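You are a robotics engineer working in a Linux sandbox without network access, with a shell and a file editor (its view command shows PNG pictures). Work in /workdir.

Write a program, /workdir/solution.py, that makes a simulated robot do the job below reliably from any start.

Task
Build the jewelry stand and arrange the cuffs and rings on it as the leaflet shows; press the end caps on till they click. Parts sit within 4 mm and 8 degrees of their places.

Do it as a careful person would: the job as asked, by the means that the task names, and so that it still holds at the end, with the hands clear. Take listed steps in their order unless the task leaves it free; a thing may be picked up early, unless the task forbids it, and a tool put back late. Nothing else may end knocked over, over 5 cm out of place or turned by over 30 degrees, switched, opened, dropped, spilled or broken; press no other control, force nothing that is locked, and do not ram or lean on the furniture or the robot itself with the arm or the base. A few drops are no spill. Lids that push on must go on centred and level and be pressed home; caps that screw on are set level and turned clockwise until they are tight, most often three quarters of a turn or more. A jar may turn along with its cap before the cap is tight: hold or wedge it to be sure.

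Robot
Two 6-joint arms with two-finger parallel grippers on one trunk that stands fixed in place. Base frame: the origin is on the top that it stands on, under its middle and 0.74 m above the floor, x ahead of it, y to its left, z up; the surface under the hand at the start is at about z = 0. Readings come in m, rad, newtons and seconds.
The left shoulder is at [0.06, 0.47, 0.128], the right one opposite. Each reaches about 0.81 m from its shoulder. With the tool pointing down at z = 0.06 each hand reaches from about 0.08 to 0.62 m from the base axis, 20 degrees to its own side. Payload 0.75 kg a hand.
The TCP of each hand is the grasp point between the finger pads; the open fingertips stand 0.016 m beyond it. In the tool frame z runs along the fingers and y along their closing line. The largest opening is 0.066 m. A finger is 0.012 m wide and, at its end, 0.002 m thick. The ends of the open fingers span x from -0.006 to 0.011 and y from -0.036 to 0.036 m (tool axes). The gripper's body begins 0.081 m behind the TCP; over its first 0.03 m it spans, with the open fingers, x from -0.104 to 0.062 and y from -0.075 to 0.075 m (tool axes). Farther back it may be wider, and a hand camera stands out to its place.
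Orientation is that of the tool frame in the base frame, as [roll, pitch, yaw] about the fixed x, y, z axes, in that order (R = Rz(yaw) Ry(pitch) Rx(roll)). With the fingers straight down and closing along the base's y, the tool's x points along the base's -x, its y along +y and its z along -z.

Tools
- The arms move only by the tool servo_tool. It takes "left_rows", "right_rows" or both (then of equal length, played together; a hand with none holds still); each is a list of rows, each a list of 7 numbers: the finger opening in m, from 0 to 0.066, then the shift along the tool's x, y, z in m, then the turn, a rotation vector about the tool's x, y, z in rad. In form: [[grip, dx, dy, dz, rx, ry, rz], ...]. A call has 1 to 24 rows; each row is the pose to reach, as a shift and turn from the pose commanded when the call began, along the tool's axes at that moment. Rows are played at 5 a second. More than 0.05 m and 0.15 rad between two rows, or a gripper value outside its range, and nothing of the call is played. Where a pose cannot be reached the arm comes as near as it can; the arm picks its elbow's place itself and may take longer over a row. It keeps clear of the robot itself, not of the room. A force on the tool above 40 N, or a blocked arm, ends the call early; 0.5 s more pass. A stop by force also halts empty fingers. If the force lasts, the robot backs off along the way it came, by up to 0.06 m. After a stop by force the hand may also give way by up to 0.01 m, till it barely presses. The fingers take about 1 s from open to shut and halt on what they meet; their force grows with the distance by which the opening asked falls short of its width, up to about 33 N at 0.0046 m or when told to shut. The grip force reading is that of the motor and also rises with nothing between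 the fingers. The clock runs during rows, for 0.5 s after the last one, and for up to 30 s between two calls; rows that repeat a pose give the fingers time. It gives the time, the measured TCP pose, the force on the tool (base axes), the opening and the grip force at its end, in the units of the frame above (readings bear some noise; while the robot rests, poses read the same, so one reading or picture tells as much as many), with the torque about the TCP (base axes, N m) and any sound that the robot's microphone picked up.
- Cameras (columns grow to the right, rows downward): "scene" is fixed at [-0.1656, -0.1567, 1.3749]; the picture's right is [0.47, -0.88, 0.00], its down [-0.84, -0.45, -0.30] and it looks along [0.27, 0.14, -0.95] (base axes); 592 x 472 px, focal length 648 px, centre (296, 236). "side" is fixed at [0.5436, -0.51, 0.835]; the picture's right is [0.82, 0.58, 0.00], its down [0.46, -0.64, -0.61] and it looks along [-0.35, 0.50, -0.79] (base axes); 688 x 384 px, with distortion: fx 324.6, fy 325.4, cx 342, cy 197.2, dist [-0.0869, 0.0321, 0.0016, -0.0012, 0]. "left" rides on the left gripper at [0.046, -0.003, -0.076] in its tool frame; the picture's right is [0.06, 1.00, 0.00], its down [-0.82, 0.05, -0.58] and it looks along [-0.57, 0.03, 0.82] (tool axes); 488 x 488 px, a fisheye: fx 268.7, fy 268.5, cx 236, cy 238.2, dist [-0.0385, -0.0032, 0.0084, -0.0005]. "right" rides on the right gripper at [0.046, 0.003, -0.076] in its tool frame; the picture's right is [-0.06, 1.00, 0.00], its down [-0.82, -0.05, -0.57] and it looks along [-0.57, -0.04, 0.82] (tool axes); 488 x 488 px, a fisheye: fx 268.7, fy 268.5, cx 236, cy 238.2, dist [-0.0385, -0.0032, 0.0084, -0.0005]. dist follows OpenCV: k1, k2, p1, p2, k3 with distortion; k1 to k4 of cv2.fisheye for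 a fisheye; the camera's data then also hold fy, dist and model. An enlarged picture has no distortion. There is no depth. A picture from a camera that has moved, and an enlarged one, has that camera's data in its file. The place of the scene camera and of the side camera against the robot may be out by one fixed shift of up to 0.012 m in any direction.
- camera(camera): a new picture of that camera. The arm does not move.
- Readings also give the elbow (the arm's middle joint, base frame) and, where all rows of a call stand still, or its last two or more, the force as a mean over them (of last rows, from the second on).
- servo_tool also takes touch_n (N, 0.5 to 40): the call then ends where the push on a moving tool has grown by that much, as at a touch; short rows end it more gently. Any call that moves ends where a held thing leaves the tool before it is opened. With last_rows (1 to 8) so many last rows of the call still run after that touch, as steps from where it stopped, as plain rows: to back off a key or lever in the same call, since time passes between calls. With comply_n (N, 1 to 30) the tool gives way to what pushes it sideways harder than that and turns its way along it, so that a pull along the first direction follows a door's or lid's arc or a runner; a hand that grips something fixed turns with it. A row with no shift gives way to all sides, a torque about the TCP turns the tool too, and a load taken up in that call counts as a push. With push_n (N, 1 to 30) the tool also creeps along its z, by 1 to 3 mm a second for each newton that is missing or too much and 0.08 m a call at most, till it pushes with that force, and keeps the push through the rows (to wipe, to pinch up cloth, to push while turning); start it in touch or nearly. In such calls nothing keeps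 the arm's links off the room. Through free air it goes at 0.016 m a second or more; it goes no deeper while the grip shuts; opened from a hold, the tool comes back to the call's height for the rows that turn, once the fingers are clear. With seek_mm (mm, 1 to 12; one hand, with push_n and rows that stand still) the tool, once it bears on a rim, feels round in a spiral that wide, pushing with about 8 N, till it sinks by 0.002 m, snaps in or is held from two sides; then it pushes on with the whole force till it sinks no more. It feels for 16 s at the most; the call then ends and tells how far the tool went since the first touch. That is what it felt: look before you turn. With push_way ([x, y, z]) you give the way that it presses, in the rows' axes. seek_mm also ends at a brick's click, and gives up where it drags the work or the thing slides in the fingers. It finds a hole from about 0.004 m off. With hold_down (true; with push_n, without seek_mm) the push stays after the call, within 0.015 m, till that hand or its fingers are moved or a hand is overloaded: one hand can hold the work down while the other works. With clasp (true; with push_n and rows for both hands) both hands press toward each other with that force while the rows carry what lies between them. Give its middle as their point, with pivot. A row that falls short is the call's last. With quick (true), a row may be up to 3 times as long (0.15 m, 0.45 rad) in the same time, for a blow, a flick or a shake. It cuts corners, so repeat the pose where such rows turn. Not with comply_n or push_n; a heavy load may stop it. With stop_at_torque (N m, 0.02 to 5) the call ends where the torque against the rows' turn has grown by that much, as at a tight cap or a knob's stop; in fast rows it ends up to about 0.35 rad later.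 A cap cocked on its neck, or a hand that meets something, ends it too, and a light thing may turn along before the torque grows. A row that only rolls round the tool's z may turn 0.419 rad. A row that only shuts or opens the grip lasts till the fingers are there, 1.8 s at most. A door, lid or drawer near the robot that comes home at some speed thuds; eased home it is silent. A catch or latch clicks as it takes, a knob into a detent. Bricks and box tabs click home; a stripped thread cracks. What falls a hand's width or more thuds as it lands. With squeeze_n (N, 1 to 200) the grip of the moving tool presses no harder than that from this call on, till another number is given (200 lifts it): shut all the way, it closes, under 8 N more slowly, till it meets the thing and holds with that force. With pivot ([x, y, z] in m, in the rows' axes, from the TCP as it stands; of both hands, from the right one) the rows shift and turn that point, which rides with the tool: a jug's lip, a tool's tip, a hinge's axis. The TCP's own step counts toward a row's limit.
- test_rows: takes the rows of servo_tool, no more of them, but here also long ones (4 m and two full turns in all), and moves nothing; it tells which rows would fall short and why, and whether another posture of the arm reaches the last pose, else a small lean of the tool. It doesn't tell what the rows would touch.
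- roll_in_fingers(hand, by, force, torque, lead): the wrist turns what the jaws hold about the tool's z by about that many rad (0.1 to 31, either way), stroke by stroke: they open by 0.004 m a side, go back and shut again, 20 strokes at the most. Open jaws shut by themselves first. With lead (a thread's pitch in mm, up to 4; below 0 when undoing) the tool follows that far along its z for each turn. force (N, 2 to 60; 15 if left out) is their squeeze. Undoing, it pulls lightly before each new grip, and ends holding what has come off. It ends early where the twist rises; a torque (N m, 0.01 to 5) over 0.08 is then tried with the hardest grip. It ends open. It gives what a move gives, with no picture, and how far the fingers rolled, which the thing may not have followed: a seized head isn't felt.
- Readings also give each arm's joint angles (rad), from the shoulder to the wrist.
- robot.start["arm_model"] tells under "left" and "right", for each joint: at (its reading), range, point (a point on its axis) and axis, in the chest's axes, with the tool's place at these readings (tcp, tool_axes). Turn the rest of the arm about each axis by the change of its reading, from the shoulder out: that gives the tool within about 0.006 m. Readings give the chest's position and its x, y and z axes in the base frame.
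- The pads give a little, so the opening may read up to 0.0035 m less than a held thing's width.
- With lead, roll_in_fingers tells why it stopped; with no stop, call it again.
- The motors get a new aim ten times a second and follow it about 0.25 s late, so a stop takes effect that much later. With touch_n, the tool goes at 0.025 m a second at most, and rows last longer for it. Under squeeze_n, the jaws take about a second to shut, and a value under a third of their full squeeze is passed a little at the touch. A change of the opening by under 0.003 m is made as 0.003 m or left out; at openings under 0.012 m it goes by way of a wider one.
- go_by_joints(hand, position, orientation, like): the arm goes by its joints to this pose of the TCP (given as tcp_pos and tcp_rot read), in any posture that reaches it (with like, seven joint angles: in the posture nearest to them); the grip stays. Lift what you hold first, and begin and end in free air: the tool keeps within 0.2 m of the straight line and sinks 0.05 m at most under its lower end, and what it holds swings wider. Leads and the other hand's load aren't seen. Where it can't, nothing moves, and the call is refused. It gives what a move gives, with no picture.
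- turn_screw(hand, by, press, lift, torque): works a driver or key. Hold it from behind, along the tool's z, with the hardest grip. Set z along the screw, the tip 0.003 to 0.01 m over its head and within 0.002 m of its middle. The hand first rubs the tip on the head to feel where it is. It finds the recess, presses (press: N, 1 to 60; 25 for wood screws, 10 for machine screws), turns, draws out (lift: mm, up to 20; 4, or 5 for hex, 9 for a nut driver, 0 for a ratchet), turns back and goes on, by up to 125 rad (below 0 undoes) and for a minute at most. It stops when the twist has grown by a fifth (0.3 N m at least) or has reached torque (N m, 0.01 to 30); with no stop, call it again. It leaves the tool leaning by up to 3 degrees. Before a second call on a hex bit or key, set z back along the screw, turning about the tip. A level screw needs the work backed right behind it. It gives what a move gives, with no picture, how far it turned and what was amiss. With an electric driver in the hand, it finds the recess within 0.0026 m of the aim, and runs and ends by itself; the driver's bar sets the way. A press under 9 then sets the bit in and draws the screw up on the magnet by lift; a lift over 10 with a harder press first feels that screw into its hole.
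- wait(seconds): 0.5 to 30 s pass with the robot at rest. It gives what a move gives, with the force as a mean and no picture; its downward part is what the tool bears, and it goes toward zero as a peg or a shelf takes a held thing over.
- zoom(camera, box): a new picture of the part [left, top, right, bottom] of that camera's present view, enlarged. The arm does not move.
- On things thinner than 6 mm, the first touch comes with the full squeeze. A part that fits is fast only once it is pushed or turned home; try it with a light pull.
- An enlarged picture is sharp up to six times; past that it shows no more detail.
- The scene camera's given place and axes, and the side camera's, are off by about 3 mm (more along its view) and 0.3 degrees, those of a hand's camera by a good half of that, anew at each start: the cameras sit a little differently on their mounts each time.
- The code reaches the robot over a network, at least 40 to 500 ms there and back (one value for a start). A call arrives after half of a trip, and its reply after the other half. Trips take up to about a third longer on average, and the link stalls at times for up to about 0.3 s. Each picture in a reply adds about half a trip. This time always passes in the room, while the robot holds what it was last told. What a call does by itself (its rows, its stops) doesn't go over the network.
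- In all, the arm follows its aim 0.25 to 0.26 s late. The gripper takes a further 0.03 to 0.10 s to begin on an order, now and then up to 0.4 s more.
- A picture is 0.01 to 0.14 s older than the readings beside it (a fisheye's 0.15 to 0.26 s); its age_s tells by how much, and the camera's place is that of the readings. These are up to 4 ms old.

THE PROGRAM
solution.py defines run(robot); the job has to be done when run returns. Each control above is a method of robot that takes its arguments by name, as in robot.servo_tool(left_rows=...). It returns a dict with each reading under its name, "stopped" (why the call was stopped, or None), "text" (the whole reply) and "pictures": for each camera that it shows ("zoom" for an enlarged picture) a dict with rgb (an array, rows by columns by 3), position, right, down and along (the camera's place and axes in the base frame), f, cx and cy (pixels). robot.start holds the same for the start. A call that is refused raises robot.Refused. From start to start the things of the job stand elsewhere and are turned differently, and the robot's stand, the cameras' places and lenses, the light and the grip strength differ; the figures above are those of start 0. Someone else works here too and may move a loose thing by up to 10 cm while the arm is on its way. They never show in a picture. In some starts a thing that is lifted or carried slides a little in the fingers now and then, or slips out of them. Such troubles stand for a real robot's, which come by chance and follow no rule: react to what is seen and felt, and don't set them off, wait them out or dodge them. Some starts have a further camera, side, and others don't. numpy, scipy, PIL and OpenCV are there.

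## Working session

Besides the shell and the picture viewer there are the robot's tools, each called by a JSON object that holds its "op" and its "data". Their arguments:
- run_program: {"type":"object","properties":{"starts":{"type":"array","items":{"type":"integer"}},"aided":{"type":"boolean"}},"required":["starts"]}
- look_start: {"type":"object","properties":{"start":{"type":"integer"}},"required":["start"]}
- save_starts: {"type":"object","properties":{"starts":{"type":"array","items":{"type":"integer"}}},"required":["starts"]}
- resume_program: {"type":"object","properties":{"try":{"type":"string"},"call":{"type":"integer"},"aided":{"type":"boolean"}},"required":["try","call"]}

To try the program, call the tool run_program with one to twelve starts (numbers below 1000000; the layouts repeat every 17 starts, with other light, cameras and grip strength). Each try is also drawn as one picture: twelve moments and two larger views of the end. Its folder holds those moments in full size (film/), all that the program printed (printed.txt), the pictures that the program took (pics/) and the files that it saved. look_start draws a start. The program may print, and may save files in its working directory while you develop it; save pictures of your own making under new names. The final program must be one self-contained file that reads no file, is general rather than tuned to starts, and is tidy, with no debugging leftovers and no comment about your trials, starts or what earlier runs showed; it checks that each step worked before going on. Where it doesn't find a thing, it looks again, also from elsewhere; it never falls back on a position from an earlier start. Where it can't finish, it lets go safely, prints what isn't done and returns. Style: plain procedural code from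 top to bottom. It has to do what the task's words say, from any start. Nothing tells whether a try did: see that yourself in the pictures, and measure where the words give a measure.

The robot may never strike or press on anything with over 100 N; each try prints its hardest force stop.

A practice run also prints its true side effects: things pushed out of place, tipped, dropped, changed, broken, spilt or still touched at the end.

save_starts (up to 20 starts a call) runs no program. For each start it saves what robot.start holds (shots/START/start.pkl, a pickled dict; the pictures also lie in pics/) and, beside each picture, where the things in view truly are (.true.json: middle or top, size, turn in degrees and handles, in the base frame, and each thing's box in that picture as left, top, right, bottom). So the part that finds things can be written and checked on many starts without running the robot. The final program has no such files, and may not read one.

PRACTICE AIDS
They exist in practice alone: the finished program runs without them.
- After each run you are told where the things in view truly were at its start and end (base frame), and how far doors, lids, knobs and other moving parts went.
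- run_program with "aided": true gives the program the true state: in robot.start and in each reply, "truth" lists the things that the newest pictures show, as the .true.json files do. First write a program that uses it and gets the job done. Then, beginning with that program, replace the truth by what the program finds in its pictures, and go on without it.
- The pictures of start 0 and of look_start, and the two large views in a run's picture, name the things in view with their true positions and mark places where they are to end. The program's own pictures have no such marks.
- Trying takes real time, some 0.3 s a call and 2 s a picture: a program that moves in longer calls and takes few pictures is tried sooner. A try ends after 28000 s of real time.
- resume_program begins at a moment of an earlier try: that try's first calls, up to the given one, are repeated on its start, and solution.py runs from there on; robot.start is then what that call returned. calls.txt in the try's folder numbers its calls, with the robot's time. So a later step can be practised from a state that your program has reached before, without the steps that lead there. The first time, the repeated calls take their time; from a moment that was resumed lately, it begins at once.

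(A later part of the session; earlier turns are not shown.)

```bash
cd /workdir && cat src/f_look.py && sed -n 1,250p src/g_job.py
```

```text
# ---------------------------------------------------------------------------------------- looking

def keep_to_work_area(cell, view):
    """Leaves out what a view shows beyond the free part of the table, and the arms."""
    pixels = np.indices(view["free"][::8, ::8].shape).transpose(1, 2, 0)[..., ::-1] * 8 + 4
    places = onto_level(view, pixels, 15 * MM)
    x, y, _ = np.moveaxis(apply(inv(cell["base"]), places), -1, 0)
    inside = (x > -0.06) & (places[..., 0] < 0.23) & (np.abs(y) < 0.58) & (np.hypot(x, y) > 0.05)
    inside &= np.hypot(x - 0.06, np.abs(y) - 0.47) > 0.125
    inside &= unhidden(places.reshape(-1, 3), view["T"][:3, 3], SCREENS[-1:]).reshape(inside.shape)
    rows, columns = view["free"].shape
    view["free"] &= np.kron(inside, np.ones((8, 8), bool))[:rows, :columns]
    if view["fisheye"] is None:
        for arm in cell["arms"]:
            cover(view, view["free"], links(arm, arm["q"]))
            cover(view, view["free"], apply(true_tool(arm), np.r_[BODY, FINGER]))


def place_robot(cell, base):
    """Notes where the robot stands, and with that all the obstacles that stay where they are."""
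    cell["base"] = base
    for arm in cell["arms"]:
        arm["shoulder"] = base @ SHOULDERS[arm["hand"]]
    cell["fixed"] = [solid(0, 0, -100, (900, 900, 100)), *GROUND, (LEAFLET, np.array([12, 215, 175]) * MM), *WALLS]
    cell["fixed"] += [(base @ T, size) for T, size in TRUNK]


def locate_plate(cell):
    """Finds the plate in the scene camera's picture; that gives the places of camera and robot."""
    picture = cell["robot"].camera(camera="scene")["pictures"]["scene"]
    view = make_view(picture, camera_pose(picture))
    maps, points = edge_maps(np.sqrt(view["rgb"] + 10)), FIXTURE["points"][::3]
    trials = []
    for yaw in (0, -4, 4, -8, 8):
        shifts = lattice((230, 470, 81), (-150, 150, 101), (0, 0, 1))
        T = at(350, 0, 0, yaw)
        bins, _ = edge_bins(view, apply(T, points), FIXTURE["along"][::3] @ T[:3, :3].T)
        pixels = project(view, points @ T[:3, :3].T + shifts[:, None])
        scores = sum(sample(maps[k], pixels[:, bins == k]).sum(1) for k in np.unique(bins))
        trials.append(fit(view, FIXTURE, pose(shifts[scores.argmax()], T[:3, :3]), spread((5, 5, 9), (0.4, 0.4, 2))))
    best = max(trials, key=lambda trial: trial["support"])
    if best["support"] < 0.3:
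        raise Setback("the plate isn't in sight")
    T = best["pose"]
    cell["scene"] = inv(T) @ view["T"]
    place_robot(cell, inv(pose(T[:3, 3] * [1, 1, 0], rot(2, np.arctan2(T[1, 0], T[0, 0])))))


def scene_view(cell):
    """A sharp view of the work area from the scene camera."""
    robot = cell["robot"]
    whole = robot.camera(camera="scene")["pictures"]["scene"]
    view = make_view(whole, cell["scene"])
    keep_to_work_area(cell, view)
    box = np.array(cv2.boundingRect(view["free"]), float)
    size = np.array(view["free"].shape[::-1]) * 0.75 * MM / pixel_size(view, np.zeros(3))
    counts = np.ceil((box[2:] - size) / (0.92 * size)).astype(int) + 1
    zooms = []
    for left in np.linspace(box[0], box[0] + box[2] - size[0], counts[0]):
        for top in np.linspace(box[1], box[1] + box[3] - size[1], counts[1]):
            if view["free"][int(top):int(top + size[1]), int(left):int(left + size[0])].mean() > 0.03:
                corners = [left, top, left + size[0], top + size[1]]
                zooms.append(robot.zoom(camera="scene", box=[float(c) for c in corners])["pictures"]["zoom"])
    view = stitch(whole, zooms, cell["scene"])
    result = fit(view, FIXTURE, np.eye(4), spread((1.5, 1.5, 4), 0.3), blockers_of(cell["parts"]))
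    if result["support"] > 0.3:
        cell["scene"] = view["T"] = inv(result["pose"]) @ view["T"]
    keep_to_work_area(cell, view)
    return view


def forget(part):
    part.update(pose=None, seat=None)


def rule_out(part):
    """Forgets a part's pose, and notes that a find at this place came to nothing."""
    part["ruled out"].append(part["pose"][:3, 3])
    forget(part)


def survey(cell, least=0.27):
    """Parks the arms, checks each loose part in the scene camera's picture, and looks for the others."""
    for arm in cell["arms"]:
        park(arm)
    view, parts = scene_view(cell), cell["parts"]
    for part in [part for part in parts if part["pose"] is not None and not part["seat"]]:
        result = refit(view, part, part["pose"], LYING, blockers_of(parts, part))
        if result["support"] + result["weakest"] < 0.7 and result["length"] > 2 * part["shape"]["radius"]:
            forget(part)
    search(view, parts, least)
    cell["surveyed"] = True


def finger_edges(opening):
    return lines([[(x, side * (y + opening / 2 / MM), z) for x, y, z in path]
                  for path in FINGER_EDGES for side in (1, -1)], 2)


def hand_picture(arm):
    note(arm, arm["robot"].wait(seconds=0.5))
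    return arm["robot"].camera(camera=arm["hand"])["pictures"][arm["hand"]]


def cover_hand(view, tool, opening):
    """Leaves out what the fingers and the gripper's body hide from the hand's camera."""
    for near, far in zip(FINGER_SLICES[:-1], FINGER_SLICES[1:]):
        for side in (1, -1):
            cover(view, view["free"], apply(tool, (np.r_[near, far] + Y * opening / 2) * [1, side, 1]), 5)
    for y in range(-75, 75, 10):
        cover(view, view["free"], apply(tool, lattice((-22, 24, 2), (y, y + 10, 2), (-81, -69, 2))), 5)


def calibrate_mount(arm):
    """Finds the camera's true place on the hand from the fingers in its picture."""
    covariance = spread(1.7, 0.25)
    for opening in (WIDE_OPEN, 40 * MM, 18 * MM):
        set_grip(arm, opening)
        picture = hand_picture(arm)
        arm.setdefault("mount", inv(SHOULDERS[arm["hand"]] @ chain(arm["q"])[2]) @ camera_pose(picture))
        result = fit(make_view(picture, arm["mount"]), finger_edges(arm["opening"]), np.eye(4), covariance)
        if result["support"] > 0.5:
            arm["mount"], covariance = inv(result["pose"]) @ arm["mount"], result["covariance"] + spread(0.3, 0.03)
    arm["grip"] = WIDE_OPEN


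def landmarks(view, centre, parts, blockers):
    """The visible edges of the fixture and of some parts, as one shape with its origin at centre."""
    eye = view["T"][:3, 3]
    edges = [outline(FIXTURE, np.eye(4), eye, blockers)]
    edges += [outline(part["shape"], part["pose"], eye, [other for other in blockers if other[1] is not part["pose"]])
              for part in parts if in_view(view, part["pose"][None, :3, 3])[0]]
    points, along, _ = (np.concatenate(column) for column in zip(*edges))
    near = norm(points - eye, axis=1) < 0.45
    return dict(points=points[near] - centre, along=along[near])


def look(arm, but=None):
    """Takes a picture with the hand's camera, and learns from the landmarks in it where the hand truly is."""
    held, parts, picture = arm["held"], arm["cell"]["parts"], hand_picture(arm)
    keep = np.r_[np.ones(18), np.full(6, np.exp(-norm(arm["q"] - arm["last look"]) / 0.5))]
    errors = arm["errors"] * keep
    doubt = arm["doubt"] * np.outer(keep, keep) + ERRORS * (1 - keep ** 2) + 0.03 * ERRORS * (keep < 1)
    tool = true_tool(arm, errors=errors)
    H = np.array([step_to(tool, T) for T in true_tool(arm, errors=errors + 1e-5 * np.eye(24))]).T / 1e-5
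    view = make_view(picture, tool @ arm["mount"])
    cover_hand(view, tool, arm["opening"])
    blockers = blockers_of(parts) + ([(held["shape"], tool @ held["in hand"])] if held else [])
    marks = landmarks(view, tool[:3, 3], [p for p in parts if p["pose"] is not None and p is not but], blockers)
    prior = H @ doubt @ H.T
    tries = 4 if np.trace(prior[3:, 3:]) > DEG ** 2 else 1
    result = max((fit(view, marks, pose(tool[:3, 3]), prior) for _ in range(tries)), key=lambda r: r["support"])
    view["located"] = result["support"] > 0.4 and result["length"] > 0.1
    if view["located"]:
        seen = pose(tool[:3, 3]) @ inv(result["pose"]) @ tool
        gain = doubt @ H.T @ inv(prior)
        errors = errors + gain @ step_to(tool, seen)
        errors[18:] += step_to(true_tool(arm, errors=errors), seen)
        doubt = doubt - gain @ (prior - result["covariance"]) @ gain.T
        tool = seen
    arm.update({"errors": errors, "doubt": (doubt + doubt.T) / 2, "last look": arm["q"]})
    return dict(view, T=tool @ arm["mount"], tool=tool, doubt=carried(H @ doubt @ H.T, -tool[:3, 3]))


def look_along(arm, point, ray, ahead, aside):
    """Looks at a point with a line of sight as near to a ray as the arm allows; None if it can't."""
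    postures = vantages(arm, point, ahead, aside)
    if not len(postures):
        return None
    rays = unit(point - (true_tool(arm, postures) @ arm["mount"])[:, :3, 3])
    arm["grip"] = WIDE_OPEN
    travel(arm, postures[(rays @ ray - 0.02 * strain(postures)).argmax()])
    return look(arm)


def close_up(arm, view, point):
    """An enlarged part, round a point, of the view that the hand's camera has now."""
    middle = np.clip(project(view, point), 80, np.array(view["free"].shape[::-1]) - 80)
    reply = arm["robot"].zoom(camera=arm["hand"], box=np.r_[middle - 80, middle + 80].tolist())
    near = dict(make_view(reply["pictures"]["zoom"], view["T"]), doubt=view["doubt"])
    slopes = (np.indices(near["free"].shape).transpose(1, 2, 0)[..., ::-1] - near["centre"]) / near["f"]
    points = apply(view["T"], np.dstack([slopes, np.ones(near["free"].shape)]))
    near["free"] &= in_view(view, points)
    return near


def calibrate(arm):
    """Looks at the plate from several sides, and at the arm's own side of the table."""
    calibrate_mount(arm)
    side = np.sign(SHOULDERS[arm["hand"]][1, 3])
    located = 0
    for x, y, share in ((-40, 60, 0.5), (-20, 20, 0.1), (-60, 0, 0.9), (-130, 260, 0.5), (-40, 100, 0.3), (0, 60, 0.7)):
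        postures = vantages(arm, np.array([x, side * y, 20]) * MM, 0.19)
        if len(postures) and located < 4:
            travel(arm, postures[int(share * len(postures))])
            located += look(arm)["located"]
    park(arm)
    if located < 2:
        raise Setback(f"the {arm['hand']} hand's camera doesn't find the plate")


def hunt(cell, is_found):
    """Looks for missing parts with the hands' cameras, then less strictly from above, till is_found() says so."""
    for arm in cell["arms"]:
        side = np.sign(SHOULDERS[arm["hand"]][1, 3])
        for x, y in ((430, 330), (400, 140), (260, 300), (250, 80), (100, 220), (300, 480)):
            postures = vantages(arm, apply(cell["base"], np.array([x, side * y, 10]) * MM), 0.18)
            if len(postures) and not is_found():
                arm["grip"] = WIDE_OPEN
                travel(arm, postures[strain(postures).argmin()])
                view = look(arm)
                keep_to_work_area(cell, view)
                search(view, cell["parts"], 0.33)
        park(arm)
    for least in (0.21, 0.15):
        if not is_found():
            survey(cell, least)


# ---------------------------------------------------------------------------------------- the job

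# By how much of its measured shift a part follows each of those that it goes onto (in x and y).
HEED = dict(bar=np.array([0.5, 0.5]), cap=np.array([0.6, 0.6]), cuff=np.array([0.25, 0.2]), ring=np.zeros(2))
# A cuff is let go this far above the bar: a push on the bar would roll it, and the other cuffs with it.
CUFF_DROP = 3.5 * MM
# The left hand's views of the finished stand: the point in sight (mm), the heading and the dip of the
# line of sight (degrees), and how far ahead of the hand and aside the point is. The right hand's mirror them.
INSPECTION = [((STAND_X, 18, 72), -80, 58, 0.12, 0.05), ((STAND_X, 18, 72), -45, 25, 0.07, 0.1),
              ((STAND_X, -18, 72), -35, 22, 0.07, 0.1), ((-40, 50, 40), -50, 60, 0.16, 0.05)]
TRIES = 12


def measure(view, part, slack, blockers):
    """The best fit of a part near its noted pose; a fit that strays from it has to be clearly better."""
    T = part["pose"]
    results = [refit(view, part, T, slack, blockers)]
    if np.ptp(ground_height(apply(T, part["shape"]["points"] * 1.2))) > 0 and not part["seat"]:
        results += fits_lying(view, part, T, blockers)
    doubts = [0] + [0.03] * (len(results) - 1)
    if results[0]["weakest"] < 0.56:
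        askew = refit(view, part, T, LOOSE, blockers)
        aside = moved(T, step_to(T, askew["pose"]) * [0, 0, 0, 0, 0, 1])
        aside[:3, 3] = onto_level(view, project(view, askew["pose"][:3, 3]), T[2, 3])
        results += [refit(view, part, aside, slack, blockers), askew]
        doubts += [0.06, 0.17]
    scores = np.subtract([result["support"] for result in results], doubts)
    best = results[scores.argmax()]
    return dict(best, found=scores.max() > 0.33 and best["weakest"] > 0.17)


def is_reversed(view, part, blockers, margin):
    """Whether a view shows the part with its ends the other way round."""
    results = [refit(view, part, T, LYING, blockers) for T in (part["pose"], part["pose"] @ pose(R=OVER))]
    gains = [(result["support"] - 0.35) * result["length"] * odds(part, result["pose"]) for result in results]
    return gains[1] > margin * gains[0] > 0


def shows_ends(part, ray=Z):
    """Whether a view from above, or along some other ray, tells the part's one end from the other."""
    return "telling" in part and norm(unit(ray) @ part["pose"][:3, part["telling"]]) > 0.75


def sight(arm, part):
    """Measures a part that lies under the hand; forgets it if it isn't there."""
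    view, blockers = look(arm, part), blockers_of(arm["cell"]["parts"], part)
    result = measure(view, part, LEVEL, blockers)
    if not result["found"]:
        rule_out(part)
        raise Setback(f"the {part['name']} isn't where it was")
    part["pose"] = result["pose"]
    if shows_ends(part) and shows_ends(part, (part["pose"] - view["T"])[:3, 3]) and is_reversed(view, part, blockers, 1.12):
        part.update(pose=part["pose"] @ pose(R=OVER), seat=None)
        raise Setback(f"the {part['name']} lies the other way round")
    return view


def tell_ends(cell, part):
    """Looks from the side at a part whose ends look the same from above."""
    centre, axis = part["pose"][:3, 3], part["pose"][:3, part["telling"][0]]
    options = [(abs(unit((true_tool(arm, q) @ arm["mount"])[:3, 3] - centre) @ axis) - 0.1 * strain(q), arm, q)
               for arm in cell["arms"] for q in vantages(arm, centre, 0.13)]
    if options:
        _, arm, q = max(options, key=lambda option: option[0])
        make_way(arm)
        arm["grip"] = WIDE_OPEN
        travel(arm, q)
        if is_reversed(sight(arm, part), part, blockers_of(cell["parts"], part), 1):
            part["pose"] = part["pose"] @ pose(R=OVER)


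def follow(view, part, blockers):
    """Renews the pose of a part that stands level in its seat, if the view shows it well."""
    seated = nearest_alike(part, part["seat"]["pose"], part["pose"])
    guess = moved(seated, step_to(seated, part["pose"]) * [0.5, 0.5, 0, 0, part["kind"] == "cuff", 0.5])
    result = refit(view, part, guess, LEVEL, blockers)
    if result["weakest"] > 0.4 and result["length"] > 2 * part["shape"]["radius"]:
        part["pose"] = result["pose"]


def take(move):
    """Comes down on a part and grips it."""
    arm, part = move["arm"], move["part"]
    grasp = inv(part["pose"]) @ move["take"]
    height = clearing_height(part, part["pose"], move["take"])
    make_way(arm)
    arm["grip"] = min(move["width"] + MARGIN, WIDE_OPEN)
    travel(arm, joints_for(arm, raised(move["take"], height + HOVER)))
    for tolerance in (1.2 * MM, 0.8 * MM):
        sight(arm, part)
        align(arm, raised(part["pose"] @ grasp, height), TIPS, tolerance, 2 * MM)
    glide(arm, raised(part["pose"] @ grasp, 3 * MM))
    align(arm, part["pose"] @ grasp, TIPS, 0.9 * MM, 0.6 * MM)
    offset = step_to(np.eye(4), inv(true_tool(arm)) @ part["pose"] @ grasp)
    part["in hand"] = moved(np.eye(4), offset * [1, 0, 1, 0, 1, 0]) @ inv(grasp)
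    set_grip(arm, 0)
    forget(part)
    if not -5 * MM < arm["opening"] - move["width"] < 3 * MM:
        raise Setback(f"the fingers missed the {part['name']}")
    arm["held"] = part


def sight_in_hand(arm, view, target):
    """Measures how the part sits in the fingers, and checks that it can go into its seat like that."""
    part, turn, results = arm["held"], np.kron(np.eye(2), view["tool"][:3, :3]), []
    size = min(part["shape"]["radius"], 60 * MM)
    slide = min(0.25 * size / MM, 6)
    squared, slid = spread((0.7, 0.05, 0.7), (0.05, 1, 0.05)), spread((slide, 0.05, slide), (0.05, 12, 0.05))
    for slack, drop, doubt in ((squared, 0, 0), (slid, 0, 0.06), (slid, 0.27, 0.08), (slid, 0.5, 0.09),
                               (spread((3, 1, 3), 6), 0, 0.15)):
        result = fit(view, part["shape"], raised(view["tool"] @ part["in hand"], -drop * size),
                     turn @ carried(slack, part["in hand"][:3, 3] - TIPS) @ turn.T, blockers_of(arm["cell"]["parts"]))
        results.append(dict(result, score=(result["support"] + result["weakest"]) / 2 - doubt))
    best = max(results, key=lambda result: result["score"])
    if best["support"] > 0.4:
        part["in hand"] = inv(view["tool"]) @ best["pose"]
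    elif target["seat"]:
        raise Setback(f"the {part['name']} isn't seen in the hand")
    if best is not results[0] and target["seat"] and not np.isfinite(move_as_held(arm, [target])["cost"]):
        raise Setback(f"the {part['name']} has slid too far in the fingers")


def aim(arm, target, near, view):
    """Measures what the held part goes onto; gives the tool's pose that puts the one on the other."""
    part, parts, goal = arm["held"], arm["cell"]["parts"], target["pose"].copy()
    for seat in target["parents"]:
        parent = seat["part"]
        follow(view, parent, [*blockers_of(parts, parent), (part["shape"], view["tool"] @ part["in hand"])])
        shift = nearest_alike(parent, parent["pose"], seat["pose"]) @ inv(seat["pose"])
        point = np.r_[seat["pose"][:2, 3], goal[2, 3]]
        goal[:2, 3] += HEED[part["kind"]] * (apply(shift, point) - point)[:2]
        if part["kind"] == "cap":
            goal[:3, :3] = rot(2, np.arctan2(shift[1, 0], shift[0, 0])) @ goal[:3, :3]
    return nearest_alike(part, goal, near @ part["in hand"]) @ inv(part["in hand"])


def lower(arm, T, entry, floor=-3 * MM):
    """Lowers the tool in small steps till it is held up, or is at a height of floor; gives its height over T."""
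    wanted = height = true_tool(arm)[2, 3] - T[2, 3]
    while wanted > floor:
        step = 2.5 * MM if wanted > entry - 5 * MM else np.clip(wanted - floor - 4 * MM, 2.5 * MM, 12 * MM)
        wanted, before = wanted - step, height
        glide(arm, raised(T, wanted), learn=wanted > entry + MM or floor > 0)
        height = true_tool(arm)[2, 3] - T[2, 3]
        if height > wanted + (5.5 if floor > 0 else 3.5) * MM and before - height < 0.5 * step:
            break
    return height


def centre_on(arm, target, T, height):
    """Holds the part this far off what it rests on, and brings it right over its place; gives the new T."""
    glide(arm, raised(T, height), learn=False)
    T = aim(arm, target, T, look(arm))
    align(arm, raised(T, height), arm["held"]["in hand"][:3, 3], 0.7 * MM, 1.2 * MM)
    return T


def set_in(arm, target, T):
    """Lowers the held part into its place; where it lands on a rim, lifts it and tries a little aside."""
    part, entry = arm["held"], target["entry"]
    hangs = part["kind"] == "cuff" and target["seat"]
    foot = np.r_[target["pose"][:2, 3], apply(target["pose"], part["shape"]["points"])[:, 2].min()]
    inward = unit((arm["shoulder"] - T)[:3, 3] * [1, 1, 0]) * 0.4 * MM * (entry < 20 * MM)
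    for attempt in range(14):
        if attempt % 3 == 0:
            view = look(arm)
            sight_in_hand(arm, view, target)
            T = aim(arm, target, T, view)
            align(arm, raised(T, entry + 5 * MM), apply(inv(T), foot), 1.2 * MM, 1.5 * MM)
            T = aim(arm, target, T, look(arm))
        aside = pose(inward + rot(2, 2.4 * attempt) @ Y * 0.7 * MM * np.sqrt(max(attempt - 1, 0)))
        align(arm, raised(aside @ T, entry + 3.5 * MM), apply(inv(T), foot), 0.6 * MM, 1.5 * MM)
        height = lower(arm, aside @ T, entry, 5.5 * MM if hangs else -3 * MM)
        slack = 10 * MM if hangs else max(0.45 * entry * (entry < 20 * MM), 4 * MM)
        if height < slack or arm["clicked"] or attempt and not entry:
            break
        glide(arm, raised(T, entry + 6 * MM + HOVER * (attempt % 3 == 2)), learn=False)
    else:
        raise Setback(f"the {part['name']} doesn't go in")
    if part["kind"] in ("bar", "cuff", "ring") and target["seat"]:
        centre_on(arm, target, T, CUFF_DROP if hangs else height + 2 * MM)


def let_go(arm):
    """Opens the fingers a little and lifts them clear of the part."""
    part, tool = arm["held"], true_tool(arm)
    part.update({"pose": tool @ part["in hand"], "ruled out": []})
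    arm["held"] = None
    set_grip(arm, arm["opening"] + MARGIN + MM)
    glide(arm, raised(tool, clearing_height(part, part["pose"], tool) + HOVER / 2), learn=False)


def sits_in(part, seat, across, turn=7 * DEG):
    """Whether a part is at the height of a seat, and is no farther aside and no more turned than this."""
    miss = step_to(nearest_alike(part, part["pose"], seat["pose"]), seat["pose"])
    return (norm(miss[:2]) < across and abs(miss[2]) < 4.5 * MM
            and norm(miss[3:]) < max(turn, 3 * MM / part["shape"]["radius"]))


def leave(arm, target):
    """Lets go of the held part at its target and checks how it sits."""
    part = arm["held"]
    if target["seat"]:
        part["seat"], target["part"] = target, part
        target["clicked"] = arm["clicked"] and part["kind"] == "cap"
    let_go(arm)
    if target["seat"] and target["clicked"]:
        return
    part["pose"][2, 3] = target["pose"][2, 3]
    view = sight(arm, part)
    if not sits_in(part, target, 6 * MM):
        part["seat"] = None
    for other in arm["cell"]["parts"]:
        if other["seat"] and other is not part:
            follow(view, other, blockers_of(arm["cell"]["parts"], other))


def put(move):
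    """Carries the held part to its target, sets it in and leaves it there."""
    arm, target = move["arm"], move["target"]
    travel(arm, joints_for(arm, raised(move["put"], target["entry"] + 4 * MM + HOVER)))
    arm["clicked"] = False
    try:
        set_in(arm, target, move["put"])
    except Setback:
        if not arm["clicked"]:
            raise
    leave(arm, target)


def carry(move):
    """Takes a part, lifts it and puts it at its target."""
    arm, part = move["arm"], move["part"]
    height = clearing_height(part, part["pose"], move["take"]) + HOVER
    take(move)
    glide(arm, raised(true_tool(arm), height), learn=False)
    put(move)


def straighten(cell, part, seat):
    """Takes a cuff that hangs on the bar, and shifts and rolls it into its place without lifting it off."""
    roll = step_to(nearest_alike(part, seat["pose"], part["pose"]), part["pose"])[4]
    lean = np.clip(roll / 2, -19 * DEG, 19 * DEG)
    moves = [best_move(arm, part, grasp_costs(arm, part, rolled(part["pose"], lean - roll), 0),
                       dict(pose=rolled(seat["pose"], -lean), entry=0)) for arm in cell["arms"]]
    move = min(moves, key=lambda move: move["cost"])
    if not np.isfinite(move["cost"]):
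        raise Setback(f"no way to straighten the {part['name']}")
```

```bash
cd /workdir && sed -n 251,530p src/g_job.py; cat src/z_debug.py
```

```text
    against = np.clip((seat["pose"] - part["pose"])[0, 3], -MM, MM) * X
    target = dict(seat, pose=pose(against) @ rolled(seat["pose"], roll - 2 * lean))
    take(move)
    T = true_tool(move["arm"])
    for height in (9 * MM, CUFF_DROP):
        T = centre_on(move["arm"], target, T, height)
    leave(move["arm"], seat)


def push_till_click(arm):
    """Pushes straight down with the fingertips, harder and harder, and then eases off."""
    start, correction = arm["q"], np.zeros(6)
    axes, points, tool = chain(start + arm["errors"][6:12])
    give = dot(axes, np.cross(apply(tool, TIP_CORNER) - points, -Z)) / STIFFNESS
    arm["clicked"] = False
    for push in np.arange(4, 44, 2.5):
        play(arm, [at_rest(arm, start) + give * push + correction] * 2)
        correction = correction + 0.7 * (start - arm["q"]) * [1, 0.3, 0.3, 1, 1, 1]
        if arm["clicked"] or arm["force"] > 32:
            break
    play(arm, np.linspace(arm["command"], at_rest(arm, arm["q"]) + 3 * give, 5)[1:])


def press_home(cell, seat):
    """Presses a cap home with the shut fingertips on its middle, and leaves its upright standing straight."""
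    cap, top, tilts, options = seat["part"], Z * 7 * MM, np.arange(10, 50, 5) * DEG, []
    for arm in cell["arms"]:
        R = rot(2, np.arctan2(*(cap["pose"] - arm["shoulder"])[1::-1, 3])) @ rot(1, -tilts) @ DOWN
        T = pose(apply(cap["pose"], top) - R @ TIP_CORNER, R)
        costs = strain(joints_for(arm, raised(T, HOVER))) + (tilts / (30 * DEG)) ** 2
        options.append((costs.min(), arm, T[costs.argmin()]))
    _, arm, T = min(options, key=lambda option: option[0])
    make_way(arm)
    arm["grip"] = 0.0
    travel(arm, joints_for(arm, raised(T, HOVER)))
    for height, tolerance in ((8 * MM, 1.2 * MM), (4 * MM, 0.7 * MM)):
        follow(look(arm, cap), cap, blockers_of(cell["parts"], cap))
        T[:3, 3] += apply(cap["pose"], top) - apply(T, TIP_CORNER)
        align(arm, raised(T, height), TIP_CORNER, tolerance, 1.5 * MM)
    lower(arm, T, 0)
    if not seat["clicked"]:
        try:
            push_till_click(arm)
        finally:
            seat["clicked"] = arm["clicked"]
    T[:2, 3] += seat["pose"][:2, 3] - apply(cap["pose"], top)[:2]
    T[2, 3] = true_tool(arm)[2, 3] - 2.5 * MM
    goal = T.copy()
    for _ in range(5):
        glide(arm, goal, learn=False)
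        miss = (apply(T, TIP_CORNER) - apply(true_tool(arm), TIP_CORNER))[:2]
        if norm(miss) < 0.8 * MM:
            break
        goal[:2, 3] += 0.6 * miss
    cap["pose"][:2, 3] = seat["pose"][:2, 3] - miss
    glide(arm, raised(T, 5 * MM), learn=False)
    arm["grip"] = 40 * MM
    glide(arm, raised(T, HOVER), learn=False)
    result = measure(look(arm, cap), cap, SEATED, blockers_of(cell["parts"], cap))
    if result["found"]:
        cap["pose"] = result["pose"]
    if not seat["clicked"] and not (result["found"] and sits_in(cap, seat, 6 * MM)):
        cap["seat"] = None


def is_filled(seat):
    return seat["part"] is not None and seat["part"]["seat"] is seat


def is_done(seat):
    """Cuffs and caps have room to stray, and are measured; the other parts are held by their seats."""
    if not is_filled(seat):
        return False
    kind = seat["part"]["kind"]
    return kind not in ("cap", "cuff") or sits_in(seat["part"], seat, 3.3 * MM) and (kind == "cuff" or seat["clicked"])


def loose_parts(cell, name):
    return [part for part in cell["parts"] if part["name"] == name and part["pose"] is not None and not part["seat"]]


def find(cell, name):
    """The loose parts of a name; looks for them, from more and more places, if none is known."""
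    if not cell["surveyed"] or not loose_parts(cell, name):
        survey(cell)
    if not loose_parts(cell, name):
        hunt(cell, lambda: loose_parts(cell, name))
    if not loose_parts(cell, name):
        for part in cell["parts"]:
            part["ruled out"] = part["ruled out"][1:]
        raise Setback(f"no {name} is in sight")
    return loose_parts(cell, name)


def work_on(cell, seat):
    """Makes one move toward getting a step of the leaflet done."""
    if is_filled(seat) and seat["part"]["kind"] == "cap":
        return press_home(cell, seat)
    parts = [seat["part"]] if is_filled(seat) else find(cell, seat["name"])
    for part in parts:
        if not part["seat"] and sits_in(part, seat, 3 * MM):
            part["seat"], seat["part"] = seat, part
            return
        if part["kind"] == "cuff" and sits_in(part, seat, 18 * MM, 60 * DEG):
            return straighten(cell, part, seat)
        if "telling" in part and not shows_ends(part):
            tell_ends(cell, part)
    move = plan(cell, parts, seat)
    if not move:
        for part in loose_parts(cell, seat["name"]):
            rule_out(part)
        raise Setback(f"no way to take the {seat['name']}")
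    carry(move)


def inspection_views(cell):
    """Views of the stand from both sides, and close-ups of the cuffs."""
    views, close_ups = [], []
    for arm in cell["arms"]:
        make_way(arm)
        mirror = [1, np.sign(SHOULDERS[arm["hand"]][1, 3]), 1]
        for point, heading, dip, ahead, aside in INSPECTION:
            ray = rot(2, heading * DEG) @ rot(1, dip * DEG) @ X
            view = look_along(arm, np.multiply(point, mirror) * MM, ray * mirror, ahead, aside)
            if view and view["located"]:
                views.append(view)
                if point[0] == STAND_X:
                    close_ups.append(close_up(arm, view, np.multiply(point, mirror) * MM))
        park(arm)
    return views, close_ups


def measure_roll(cell, part, close_ups):
    """Finds how far a cuff has rolled round the bar."""
    blockers, trials = blockers_of(cell["parts"], part), []
    level = pose(part["pose"][:3, 3], nearest_alike(part, part["seat"]["pose"], part["pose"])[:3, :3])
    for coarse in np.array([-36, 0, 36]) * DEG:
        fits = [(view, refit(view, part, rolled(level, coarse), HANGING, blockers)["pose"]) for view in close_ups]
        for fine in np.arange(-18, 19, 2) * DEG:
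            evidence = sum(edge_evidence(view, part["shape"], rolled(T, fine), blockers) for view, T in fits)
            trials.append((evidence - 0.2 * abs(coarse + fine) / DEG, coarse + fine))
    part["pose"] = rolled(part["pose"], max(trials)[1] - step_to(level, part["pose"])[4])


def inspect(cell):
    """Looks at the stand and renews the poses of its parts; forgets those that are gone."""
    parts, (views, close_ups) = cell["parts"], inspection_views(cell)
    for seat in [seat for seat in cell["seats"][::-1] if is_filled(seat)]:
        part = seat["part"]
        results = [measure(view, part, SEATED, blockers_of(parts, part)) for view in views]
        found = [result for result in results if result["found"]]
        fixed = seat["clicked"] or any(is_filled(other) and other["part"]["pose"][2, 3] > part["pose"][2, 3]
                                       and (any(parent is seat for parent in other["parents"])
                                            or norm((other["pose"] - seat["pose"])[:2, 3]) < MM)
                                       for other in cell["seats"])
        if found:
            part["pose"] = max(found, key=lambda result: result["gain"])["pose"]
            if not fixed and not sits_in(part, seat, 6 * MM, 60 * DEG if part["kind"] == "cuff" else 7 * DEG):
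                part["seat"] = None
        elif not fixed and any(result["length"] > 2 * part["shape"]["radius"] for result in results):
            forget(part)
        if part["kind"] == "cuff" and part["seat"]:
            measure_roll(cell, part, close_ups)


def recover(arm):
    """Gets a hand clear of the work, and sets down what it holds on a free spot."""
    note(arm, arm["robot"].wait(seconds=1.5))
    if arm["held"] and arm["opening"] < 5 * MM:
        for part in arm["cell"]["parts"]:
            part["fallen"] |= part["name"] == arm["held"]["name"]
        arm["held"] = None
    if not arm["held"]:
        set_grip(arm, max(arm["grip"], arm["opening"] + MARGIN, 20 * MM))
    path = np.array([lifted(arm["q"], height) for height in true_tool(arm)[2, 3] + np.arange(1, 8) * 8 * MM])
    path = path[gaps(arm, path, true_tool(arm, path), arm["opening"], WALLS).min(1) > 0]
    if len(path) and true_tool(arm)[2, 3] < 0.18:
        drive(arm, path, learn=False)
    if arm["held"]:
        move = move_as_held(arm, resting_places(arm["cell"], arm["held"]))
        if not np.isfinite(move["cost"]):
            raise Setback(f"no place to put the {arm['held']['name']} down")
        put(move)


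def let_down(arm):
    """The last resort for a held part: lowers it, over a free spot if it can, till it is held up, and lets go."""
    part = arm["held"]
    for spot in free_spots(arm["cell"], part):
        q = joints_for(arm, pose(spot + 0.12 * Z, rot(2, np.arctan2(*(spot - arm["shoulder"][:3, 3])[1::-1])) @ DOWN))
        if np.isfinite(strain(q)) and succeeds(arm["cell"], travel, arm, q):
            break
    tool = true_tool(arm)
    lower(arm, raised(tool, -apply(tool @ part["in hand"], part["shape"]["points"])[:, 2].min()), 0)
    let_go(arm)
    forget(part)


def succeeds(cell, action, *arguments):
    try:
        action(*arguments)
    except (Setback, cell["robot"].Refused) as setback:
        print("Setback:", setback)
        cell["surveyed"] = False
        return False
    return True


def attempt(cell, action, *arguments):
    """Does a piece of work and tells whether it went through; if not, gets the hands empty and clear."""
    if succeeds(cell, action, *arguments):
        return True
    for arm in cell["arms"]:
        if not any(succeeds(cell, recover, arm) for _ in range(3)) and arm["held"]:
            succeeds(cell, let_down, arm)
    return False


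def set_up(robot):
    """The record of the cell: arms, parts and seats."""
    cell = dict(robot=robot, arms=[], parts=[], seats=[], surveyed=False)
    for hand in SHOULDERS:
        arm = {"robot": robot, "cell": cell, "hand": hand, "grip": WIDE_OPEN, "held": None, "sag": np.zeros(6),
               "band": np.ones(6), "errors": np.zeros(24), "doubt": ERRORS, "last look": np.zeros(6), "adrift": True}
        note(arm, robot.start)
        arm["command"] = arm["q"]
        cell["arms"].append(arm)
    place_robot(cell, at(-350, 0, 0))
    for name, T, entry, parents in STEPS:
        cell["seats"].append(dict(name=name, pose=T, entry=entry * MM, seat=True, part=None, clicked=False, tries=0,
                                  parents=[cell["seats"][k] for k in parents]))
    grasps = {name: grasps_of(kind) for name, kind in KINDS.items()}
    for name in PARTS:
        colour, kind = name.split()
        pockets = KINDS[kind].get("pockets", []) + [seat["pose"] for seat in cell["seats"] if seat["name"] == name]
        cell["parts"].append({**KINDS[kind], "name": name, "kind": kind, "colour": colour, "grasps": grasps[kind],
                              "pockets": pockets, "pose": None, "seat": None, "ruled out": [], "fallen": False})
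    return cell


def get_bearings(cell):
    """Finds the plate and the parts, and learns where the hands truly are."""
    for arm in cell["arms"]:
        go_by_joints(arm, at_rest(arm, parking(arm)))
    locate_plate(cell)
    survey(cell)
    for arm in cell["arms"]:
        calibrate(arm)
    hunt(cell, lambda: all(part["pose"] is not None for part in cell["parts"]))


def build(cell):
    """Goes through the leaflet's steps in their order, then inspects the stand and mends what is amiss."""
    for _ in range(4):
        for seat in cell["seats"]:
            while not is_done(seat) and seat["tries"] < TRIES:
                seat["tries"] += 1
                attempt(cell, work_on, cell, seat)
            if not is_filled(seat):
                return
        if attempt(cell, inspect, cell) and all(is_done(seat) for seat in cell["seats"]):
            return


def run(robot):
    cell = set_up(robot)
    if any(attempt(cell, get_bearings, cell) for _ in range(3)):
        build(cell)
    for arm in cell["arms"]:
        attempt(cell, park, arm)
    undone = [seat["name"] for seat in cell["seats"] if not is_done(seat)]
    print("Not done: " + ", ".join(undone) if undone else "Done: both caps clicked, and all parts are in their places.")


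import time as _time, os as _os, pickle as _pickle, traceback as _tb
np.set_printoptions(precision=1,suppress=True,linewidth=220)
_S=dict(clock=0,truth=None,O=None,n=0,pic=0,ov=None,cell=None,f=None,t0=_time.time())
def _L(*a):
    _S['f'].write('%.0f '%_S['clock']+' '.join(str(x) for x in a)+'\n'); _S['f'].flush()
class _Spy:
    def __init__(s,r): s._r=r; s.Refused=r.Refused; s.start=r.start
    def __getattr__(s,n):
        f=getattr(s._r,n)
        def g(*a,**k):
            r=f(*a,**k); _S['clock']=r.get('clock',_S['clock']); _S['n']+=1; _S['r']=r
            if r.get('truth'): _S['truth']=r['truth']
            odd=[l for l in r['text'].split('\n') if l and not l.startswith(('clock','left_','right_','chest','left joints','right joints')) and n not in('camera','zoom')]
            if odd or r.get('stopped'): _L('   REPLY',_S['n'],r.get('stopped'),odd)
            return r
        return g
def _things(t): return t['things'] if isinstance(t,dict) else t
def _err(part,T):
    if not _S['truth'] or _S['O'] is None or T is None: return ''
    c=apply(T,np.array([0,0,0.004*(part['kind']=='cuff')]))
    cand=[t for t in _things(_S['truth']) if part['kind'] in t['name'].replace('earring','').replace('ring cone','cone') and (part['kind'] not in('cuff','ring') or part['colour'] in t['name'])]
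    if not cand: return 'no truth'
    t=min(cand,key=lambda t:norm(np.array(t['centre'])-_S['O']-c))
    return 'err%s tilt %.0f/%s'%((c-np.array(t['centre'])+_S['O'])*1e3,np.degrees(np.arccos(np.clip(T[2,2],-1,1))),t.get('tilt'))
def _p(T): return 'None' if T is None else '%s%s'%(T[:3,3]*1e3,Rotation.from_matrix(T[:3,:3]).as_euler('xyz',degrees=True).round())
def _wrap(name):
    def deco(w):
        f=globals()[name]; globals()[name]=lambda *a,**k:w(f,*a,**k)
    return deco
def _flush():
    if _S['ov'] is not None: cv2.imwrite('ov/%03d.jpg'%_S['ov'][2],_S['ov'][1][...,::-1],[cv2.IMWRITE_JPEG_QUALITY,88])
    _S['ov']=None
def _draw(view,shape,T,blockers,col):
    k=2 if view['fisheye'] is not None else 1
    if _S['ov'] is None or _S['ov'][0] is not view['rgb']:
        _flush(); im=(255*(view['rgb']/255)**0.7).astype(np.uint8); im[view['free']==0]//=2
        _S['ov']=(view['rgb'],cv2.resize(im,None,fx=k,fy=k,interpolation=cv2.INTER_CUBIC),_S['n'])
    P=outline(shape,T,view['T'][:3,3],blockers)[0]
    for u in (project(view,P[in_view(view,P)])+0.5)*k-0.5 if len(P) else []:
        cv2.circle(_S['ov'][1],tuple(np.rint(u*16).astype(int).tolist()),10,col,-1,cv2.LINE_AA,4)
@_wrap('fit')
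def _(f,view,shape,guess,cov,blockers=()):
    r=f(view,shape,guess,cov,blockers); _S['fit']=r; _S['fits']=_S.get('fits',[])[-9:]+[dict(r,_s=shape)]
    if view['fisheye'] is not None and not _S.get('searching'): _draw(view,shape,r['pose'],blockers,(0,255,0) if 'planes' in shape else (255,255,0))
    return r
@_wrap('search')
def _(f,view,parts,least):
    new=[p for p in parts if p['pose'] is None]; t=_time.process_time(); _S['searching']=1
    if view['fisheye'] is None and new: _pickle.dump(dict(rgb=view['rgb'].astype(np.uint8),T=view['T'],f=view['f'],centre=view['centre'],free=np.packbits(view['free']),known=[p['pose'] for p in parts],base=_S['cell']['base']),open('view%03d.pkl'%_S['n'],'wb'))
    f(view,parts,least); _S['searching']=0
    _L('search',_S['n'],'%.0fs'%(_time.process_time()-t))
    for p in new: _L('   found',p['name'],_p(p['pose']),'m%.2f'%p.get('merit',0),_err(p,p['pose']))
    _draw(view,FIXTURE,np.eye(4),(),(255,255,0))
    for p in parts:
        if p['pose'] is not None: _draw(view,p['shape'],p['pose'],blockers_of(parts,p),(0,255,0))
    _flush()
@_wrap('set_up')
def _(f,robot):
    _S['cell']=f(robot); return _S['cell']
@_wrap('locate_plate')
def _(f,cell):
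    f(cell); _L('plate',_p(inv(cell['base'])),_S['O'])
@_wrap('calibrate_mount')
def _(f,arm):
    f(arm); _L('mount',_p(arm['mount']),'%.2f'%_S['fit']['support'])
@_wrap('look')
def _(f,arm,but=None):
    v=f(arm,but); r=_S['fit']
    _pickle.dump(dict(png=cv2.imencode('.png',v['rgb'].astype(np.uint8))[1],free=np.packbits(v['free']),**{k:v[k] for k in('T','tool','f','centre','fisheye','doubt')},opening=arm['opening'],hand=arm['hand'],parts=[(p['name'],p['pose']) for p in arm['cell']['parts']],held=arm['held'] and (arm['held']['name'],arm['held']['in hand']),truth=_S['truth'],O=_S['O']),open('ov/%03d.pkl'%_S['n'],'wb'))
    _L('  look',_S['n'],arm['hand'][0],'sup %.2f len %.2f'%(r['support'],r['length']),'' if v['located'] else 'LOST','corr',step_to(pose(v['tool'][:3,3]),r['pose'])[3:]*1e3,(_S.get('pre',v['tool'])[:3,3]-v['tool'][:3,3])*1e3,'rest',arm['errors'][18:]*1e3); return v
@_wrap('play')
def _(f,arm,c):
    r=f(arm,c)
    if 'shoulder' in arm: _S['pre']=true_tool(arm)
    return r
@_wrap('sight')
def _(f,arm,part):
    T=part['pose']; _S['fits']=[]; _S['g']=[]
    try: return f(arm,part)
    finally: _L('  sight',_S['n'],part['name'],' '.join('%.2f/%.2f'%(r['support'],r['weakest']) for r in _S['fits'] if r['length']<8*part['shape']['radius']*4 and 'planes' in r['_s']),'moved',step_to(T,part['pose'] if part['pose'] is not None else T)*np.r_[[1e3]*3,[57.3]*3],_p(part['pose']),_err(part,part['pose']))
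@_wrap('is_reversed')
def _(f,view,part,blockers,margin):
    r=f(view,part,blockers,margin); _L('  flip',_S['n'],part['name'],'seated' if part['seat'] else 'side' if margin==1 else 'top','%.2f'%(_S['g'][-1]/_S['g'][-2]),r); return r
@_wrap('refit')
def _(f,*a):
    r=f(*a); _S['g']=_S.get('g',[])[-20:]+[(r['support']-.35)*r['length']+1e-9]; return r
@_wrap('aim')
def _(f,arm,target,near,view):
    part=arm['held']; T=f(arm,target,near,view); k=len(target['parents'])
    _L('  aim',' '.join('%.2f'%r['support'] for r in _S['fits'][len(_S['fits'])-k:]),'goal',step_to(target['pose'],T@part['in hand'])[:3]*1e3,_err(part,true_tool(arm)@part['in hand'])); return T
@_wrap('sight_in_hand')
def _(f,arm,view,target):
    part=arm['held']; H=part['in hand']
    try: f(arm,view,target)
    finally: _L('  inhand',_S['n'],' '.join('%.2f'%r['support'] for r in _S['fits'][-5:]),'slid',step_to(H,part['in hand'])*np.r_[[1e3]*3,[57.3]*3],_err(part,true_tool(arm)@part['in hand']))
@_wrap('glide')
def _(f,arm,T,learn=True):
    f(arm,T,learn); e=step_to(T,true_tool(arm))*1e3; _L('      glide',_S['n'],'z%.1f'%(T[2,3]*1e3),'miss',e,'F',np.array(_S['r'][arm['hand']+'_contact_force']),*(['sag',arm['sag']*1e3,'band',arm['band']] if learn else [_err(arm['held'],true_tool(arm)@arm['held']['in hand']) if arm['held'] else '']))
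@_wrap('travel')
def _(f,arm,q):
    t=_S['clock']; a=arm['adrift']; f(arm,q); _L('    travel',_S['n'],arm['hand'][0],'%.0fs'%(_S['clock']-t),'q',(q*57.3).round(),'miss',(arm['q']-q)*1e3,'resync' if a else '')
@_wrap('lower')
def _(f,arm,T,entry,*a):
    h=f(arm,T,entry,*a); p=arm['held']; _L('  lower',_S['n'],'%.1f of %.0f'%(h*1e3,entry*1e3),*([_p(true_tool(arm)@p['in hand']),_err(p,true_tool(arm)@p['in hand'])] if p else [])); return h
@_wrap('set_grip')
def _(f,arm,o):
    f(arm,o); _L('    grip %.1f -> %.1f'%(o*1e3,arm['opening']*1e3),_S['r'][arm['hand']+'_grip_force'])
@_wrap('push_till_click')
def _(f,arm):
    g=globals()['play']; T=true_tool(arm); Q=[]
    def p(arm,c):
        g(arm,c); Q.append('%.0f:%s'%(arm['force'],(apply(true_tool(arm),TIP_CORNER)-apply(T,TIP_CORNER))*1e3))
    globals()['play']=p
    try: f(arm)
    finally: globals()['play']=g
    _L('  pressed',arm['clicked'],arm['hand'],'%.0f'%np.degrees(np.arccos(-T[2,2])),apply(T,TIP_CORNER)*1e3,*Q[::3],*Q[-2:])
@_wrap('press_home')
def _(f,cell,seat):
    _L('PRESS',_S['n']); f(cell,seat); _L('  after press',_p(seat['part']['pose']),_err(seat['part'],seat['part']['pose']))
@_wrap('measure')
def _(f,view,part,slack,blockers):
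    r=f(view,part,slack,blockers); _S.setdefault('m',[]).append((part,r)); return r
@_wrap('inspect')
def _(f,cell):
    _S['m']=[]; _dump(cell); f(cell)
    for s in cell['seats']:
        p=s['part']; _L('  inspect',s['name'],is_done(s),' '.join('%.2f/%.2f/%.0f'%(r['support'],r['weakest'],r['length']/p['shape']['radius']) for q,r in _S['m'] if q is p),*([step_to(s['pose'],p['pose'])[:3]*1e3,_err(p,p['pose'])] if p['pose'] is not None else []))
def _ix(l,x): return None if x is None else [i for i,y in enumerate(l) if y is x][0]
def _dump(cell):
    _pickle.dump(dict(base=cell['base'],scene=cell['scene'],surveyed=cell['surveyed'],O=_S['O'],n=_S['n'],arms=[{k:v for k,v in a.items() if k not in('robot','cell','held')} for a in cell['arms']],
        parts=[(p['pose'],_ix(cell['seats'],p['seat']),p['ruled out'],p['fallen']) for p in cell['parts']],seats=[(_ix(cell['parts'],s['part']),s['clicked'],s['tries']) for s in cell['seats']]),open('ov/state%04d.pkl'%_S['n'],'wb'))
def _load(cell,d):
    place_robot(cell,d['base']); cell.update(scene=d['scene'],surveyed=d['surveyed']); _S['O']=d['O']; _S['n']=d['n']
    for a,b in zip(cell['arms'],d['arms']): a.update(b)
    for p,(T,s,r,*x) in zip(cell['parts'],d['parts']): p.update({'fallen':any(x),'pose':T,'seat':None if s is None else cell['seats'][s],'ruled out':r})
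    for s,(p,c,t) in zip(cell['seats'],d['seats']): s.update(part=None if p is None else cell['parts'][p],clicked=c,tries=max(t-1,0))
@_wrap('work_on')
def _(f,cell,seat):
    _dump(cell)
    if _STOP and _ix(cell['seats'],seat)>=_STOP: raise _Stop()
    f(cell,seat)
@_wrap('get_bearings')
def _(f,cell):
    if _STATE: _load(cell,_pickle.loads(__import__('base64').b64decode(_STATE)))
    else: f(cell)
class _Stop(Exception): pass
_STOP=0; _STATE=None
@_wrap('plan')
def _(f,cell,parts,seat):
    t=_time.process_time(); m=f(cell,parts,seat)
    if not m: return m
    _L('PLAN',_S['n'],m['part']['name'],m['arm']['hand'],'cost %.1f'%m['cost'],'direct' if m['target'] is seat else 'VIA '+_p(m['target']['pose']),'w%.0f'%(m['width']*1e3),'tilts %.0f %.0f'%tuple(np.degrees(np.arccos(-m[k][2,2])) for k in('take','put')),'%.1fs'%(_time.process_time()-t)); return m
@_wrap('leave')
def _(f,arm,t):
    p=arm['held']; f(arm,t); _L('PUT',p['name'],'seated' if p['seat'] else 'loose' if t['seat'] else 'aside',_p(p['pose']))
_init=Setback.__init__
def _sb(s,*a): _L('SETBACK',_S['n'],*a); _init(s,*a)
Setback.__init__=_sb
_real_run=run
def run(robot):
    _os.makedirs('ov',exist_ok=True); _S['f']=open('log.txt','w'); t=robot.start.get('truth')
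    if t:
        _S['truth']=t; c=[x['centre'] for x in _things(t) if x['name']=='ring cone' and abs(x['centre'][2]-0.047)<0.002]
        for x,y in [(x,y) for x in (.375,.325) for y in (.06,.01,-.04)]:
            if any(abs(k[0]-x-.075)<.003 and min(abs(k[1]-y+.18),abs(k[1]-y+.235))<.002 for k in c): _S['O']=np.array([x,y,0])
    try: _real_run(_Spy(robot))
    except _Stop: pass
    except Exception as e: open('crash.txt','w').write(_tb.format_exc()); _L('CRASH',repr(e)); print('CRASH',repr(e))
    finally: _flush(); _L('END calls',_S['n'],'cpu %.0f real %.0f'%(_time.process_time(),_time.time()-_S['t0']))
_TEST=''
@_wrap('aim')
def _(f,arm,target,near,view):
    T=f(arm,target,near,view)
    return pose((0,0.006,0))@T if 'shift' in _TEST and target.get('name')=='black cuff' and not _S.get('shifted') else T
@_wrap('straighten')
def _(f,cell,part,seat):
    _S['shifted']=1; _L('PLAN',_S['n'],'a','STR','-',part['name'],_p(part['pose'])); f(cell,part,seat)
@_wrap('hand_picture')
def _(f,arm):
    _S['whole']=f(arm); return _S['whole']
@_wrap('close_up')
def _(f,arm,view,point):
    n=_S['n']; v=f(arm,view,point); _pickle.dump(dict(zoom=_S['r']['pictures']['zoom']),open('ov/z%03d.pkl'%n,'wb')); return v
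@_wrap('measure_roll')
def _(f,cell,part,c):
    f(cell,part,c); _L('  roll',part['name'],'%+.0f'%(step_to(nearest_alike(part,part['seat']['pose'],part['pose']),part['pose'])[4]/DEG),_err(part,part['pose']))
@_wrap('aim')
def _(f,arm,target,near,view):
    T=f(arm,target,near,view); p=arm['held']
    if 'roll' in _TEST and target.get('name')=='teal cuff' and not _S.get('shifted') and true_tool(arm)[2,3]-T[2,3]<0.012:
        return rolled(T@p['in hand'],14*DEG)@inv(p['in hand'])
    return T
@_wrap('let_go')
def _(f,arm):
    p=arm['held']; f(arm)
    if 'roll' in _TEST and p['name']=='teal cuff' and p['seat'] and not _S.get('shifted'): p['pose']=rolled(p['pose'],-14*DEG)
```

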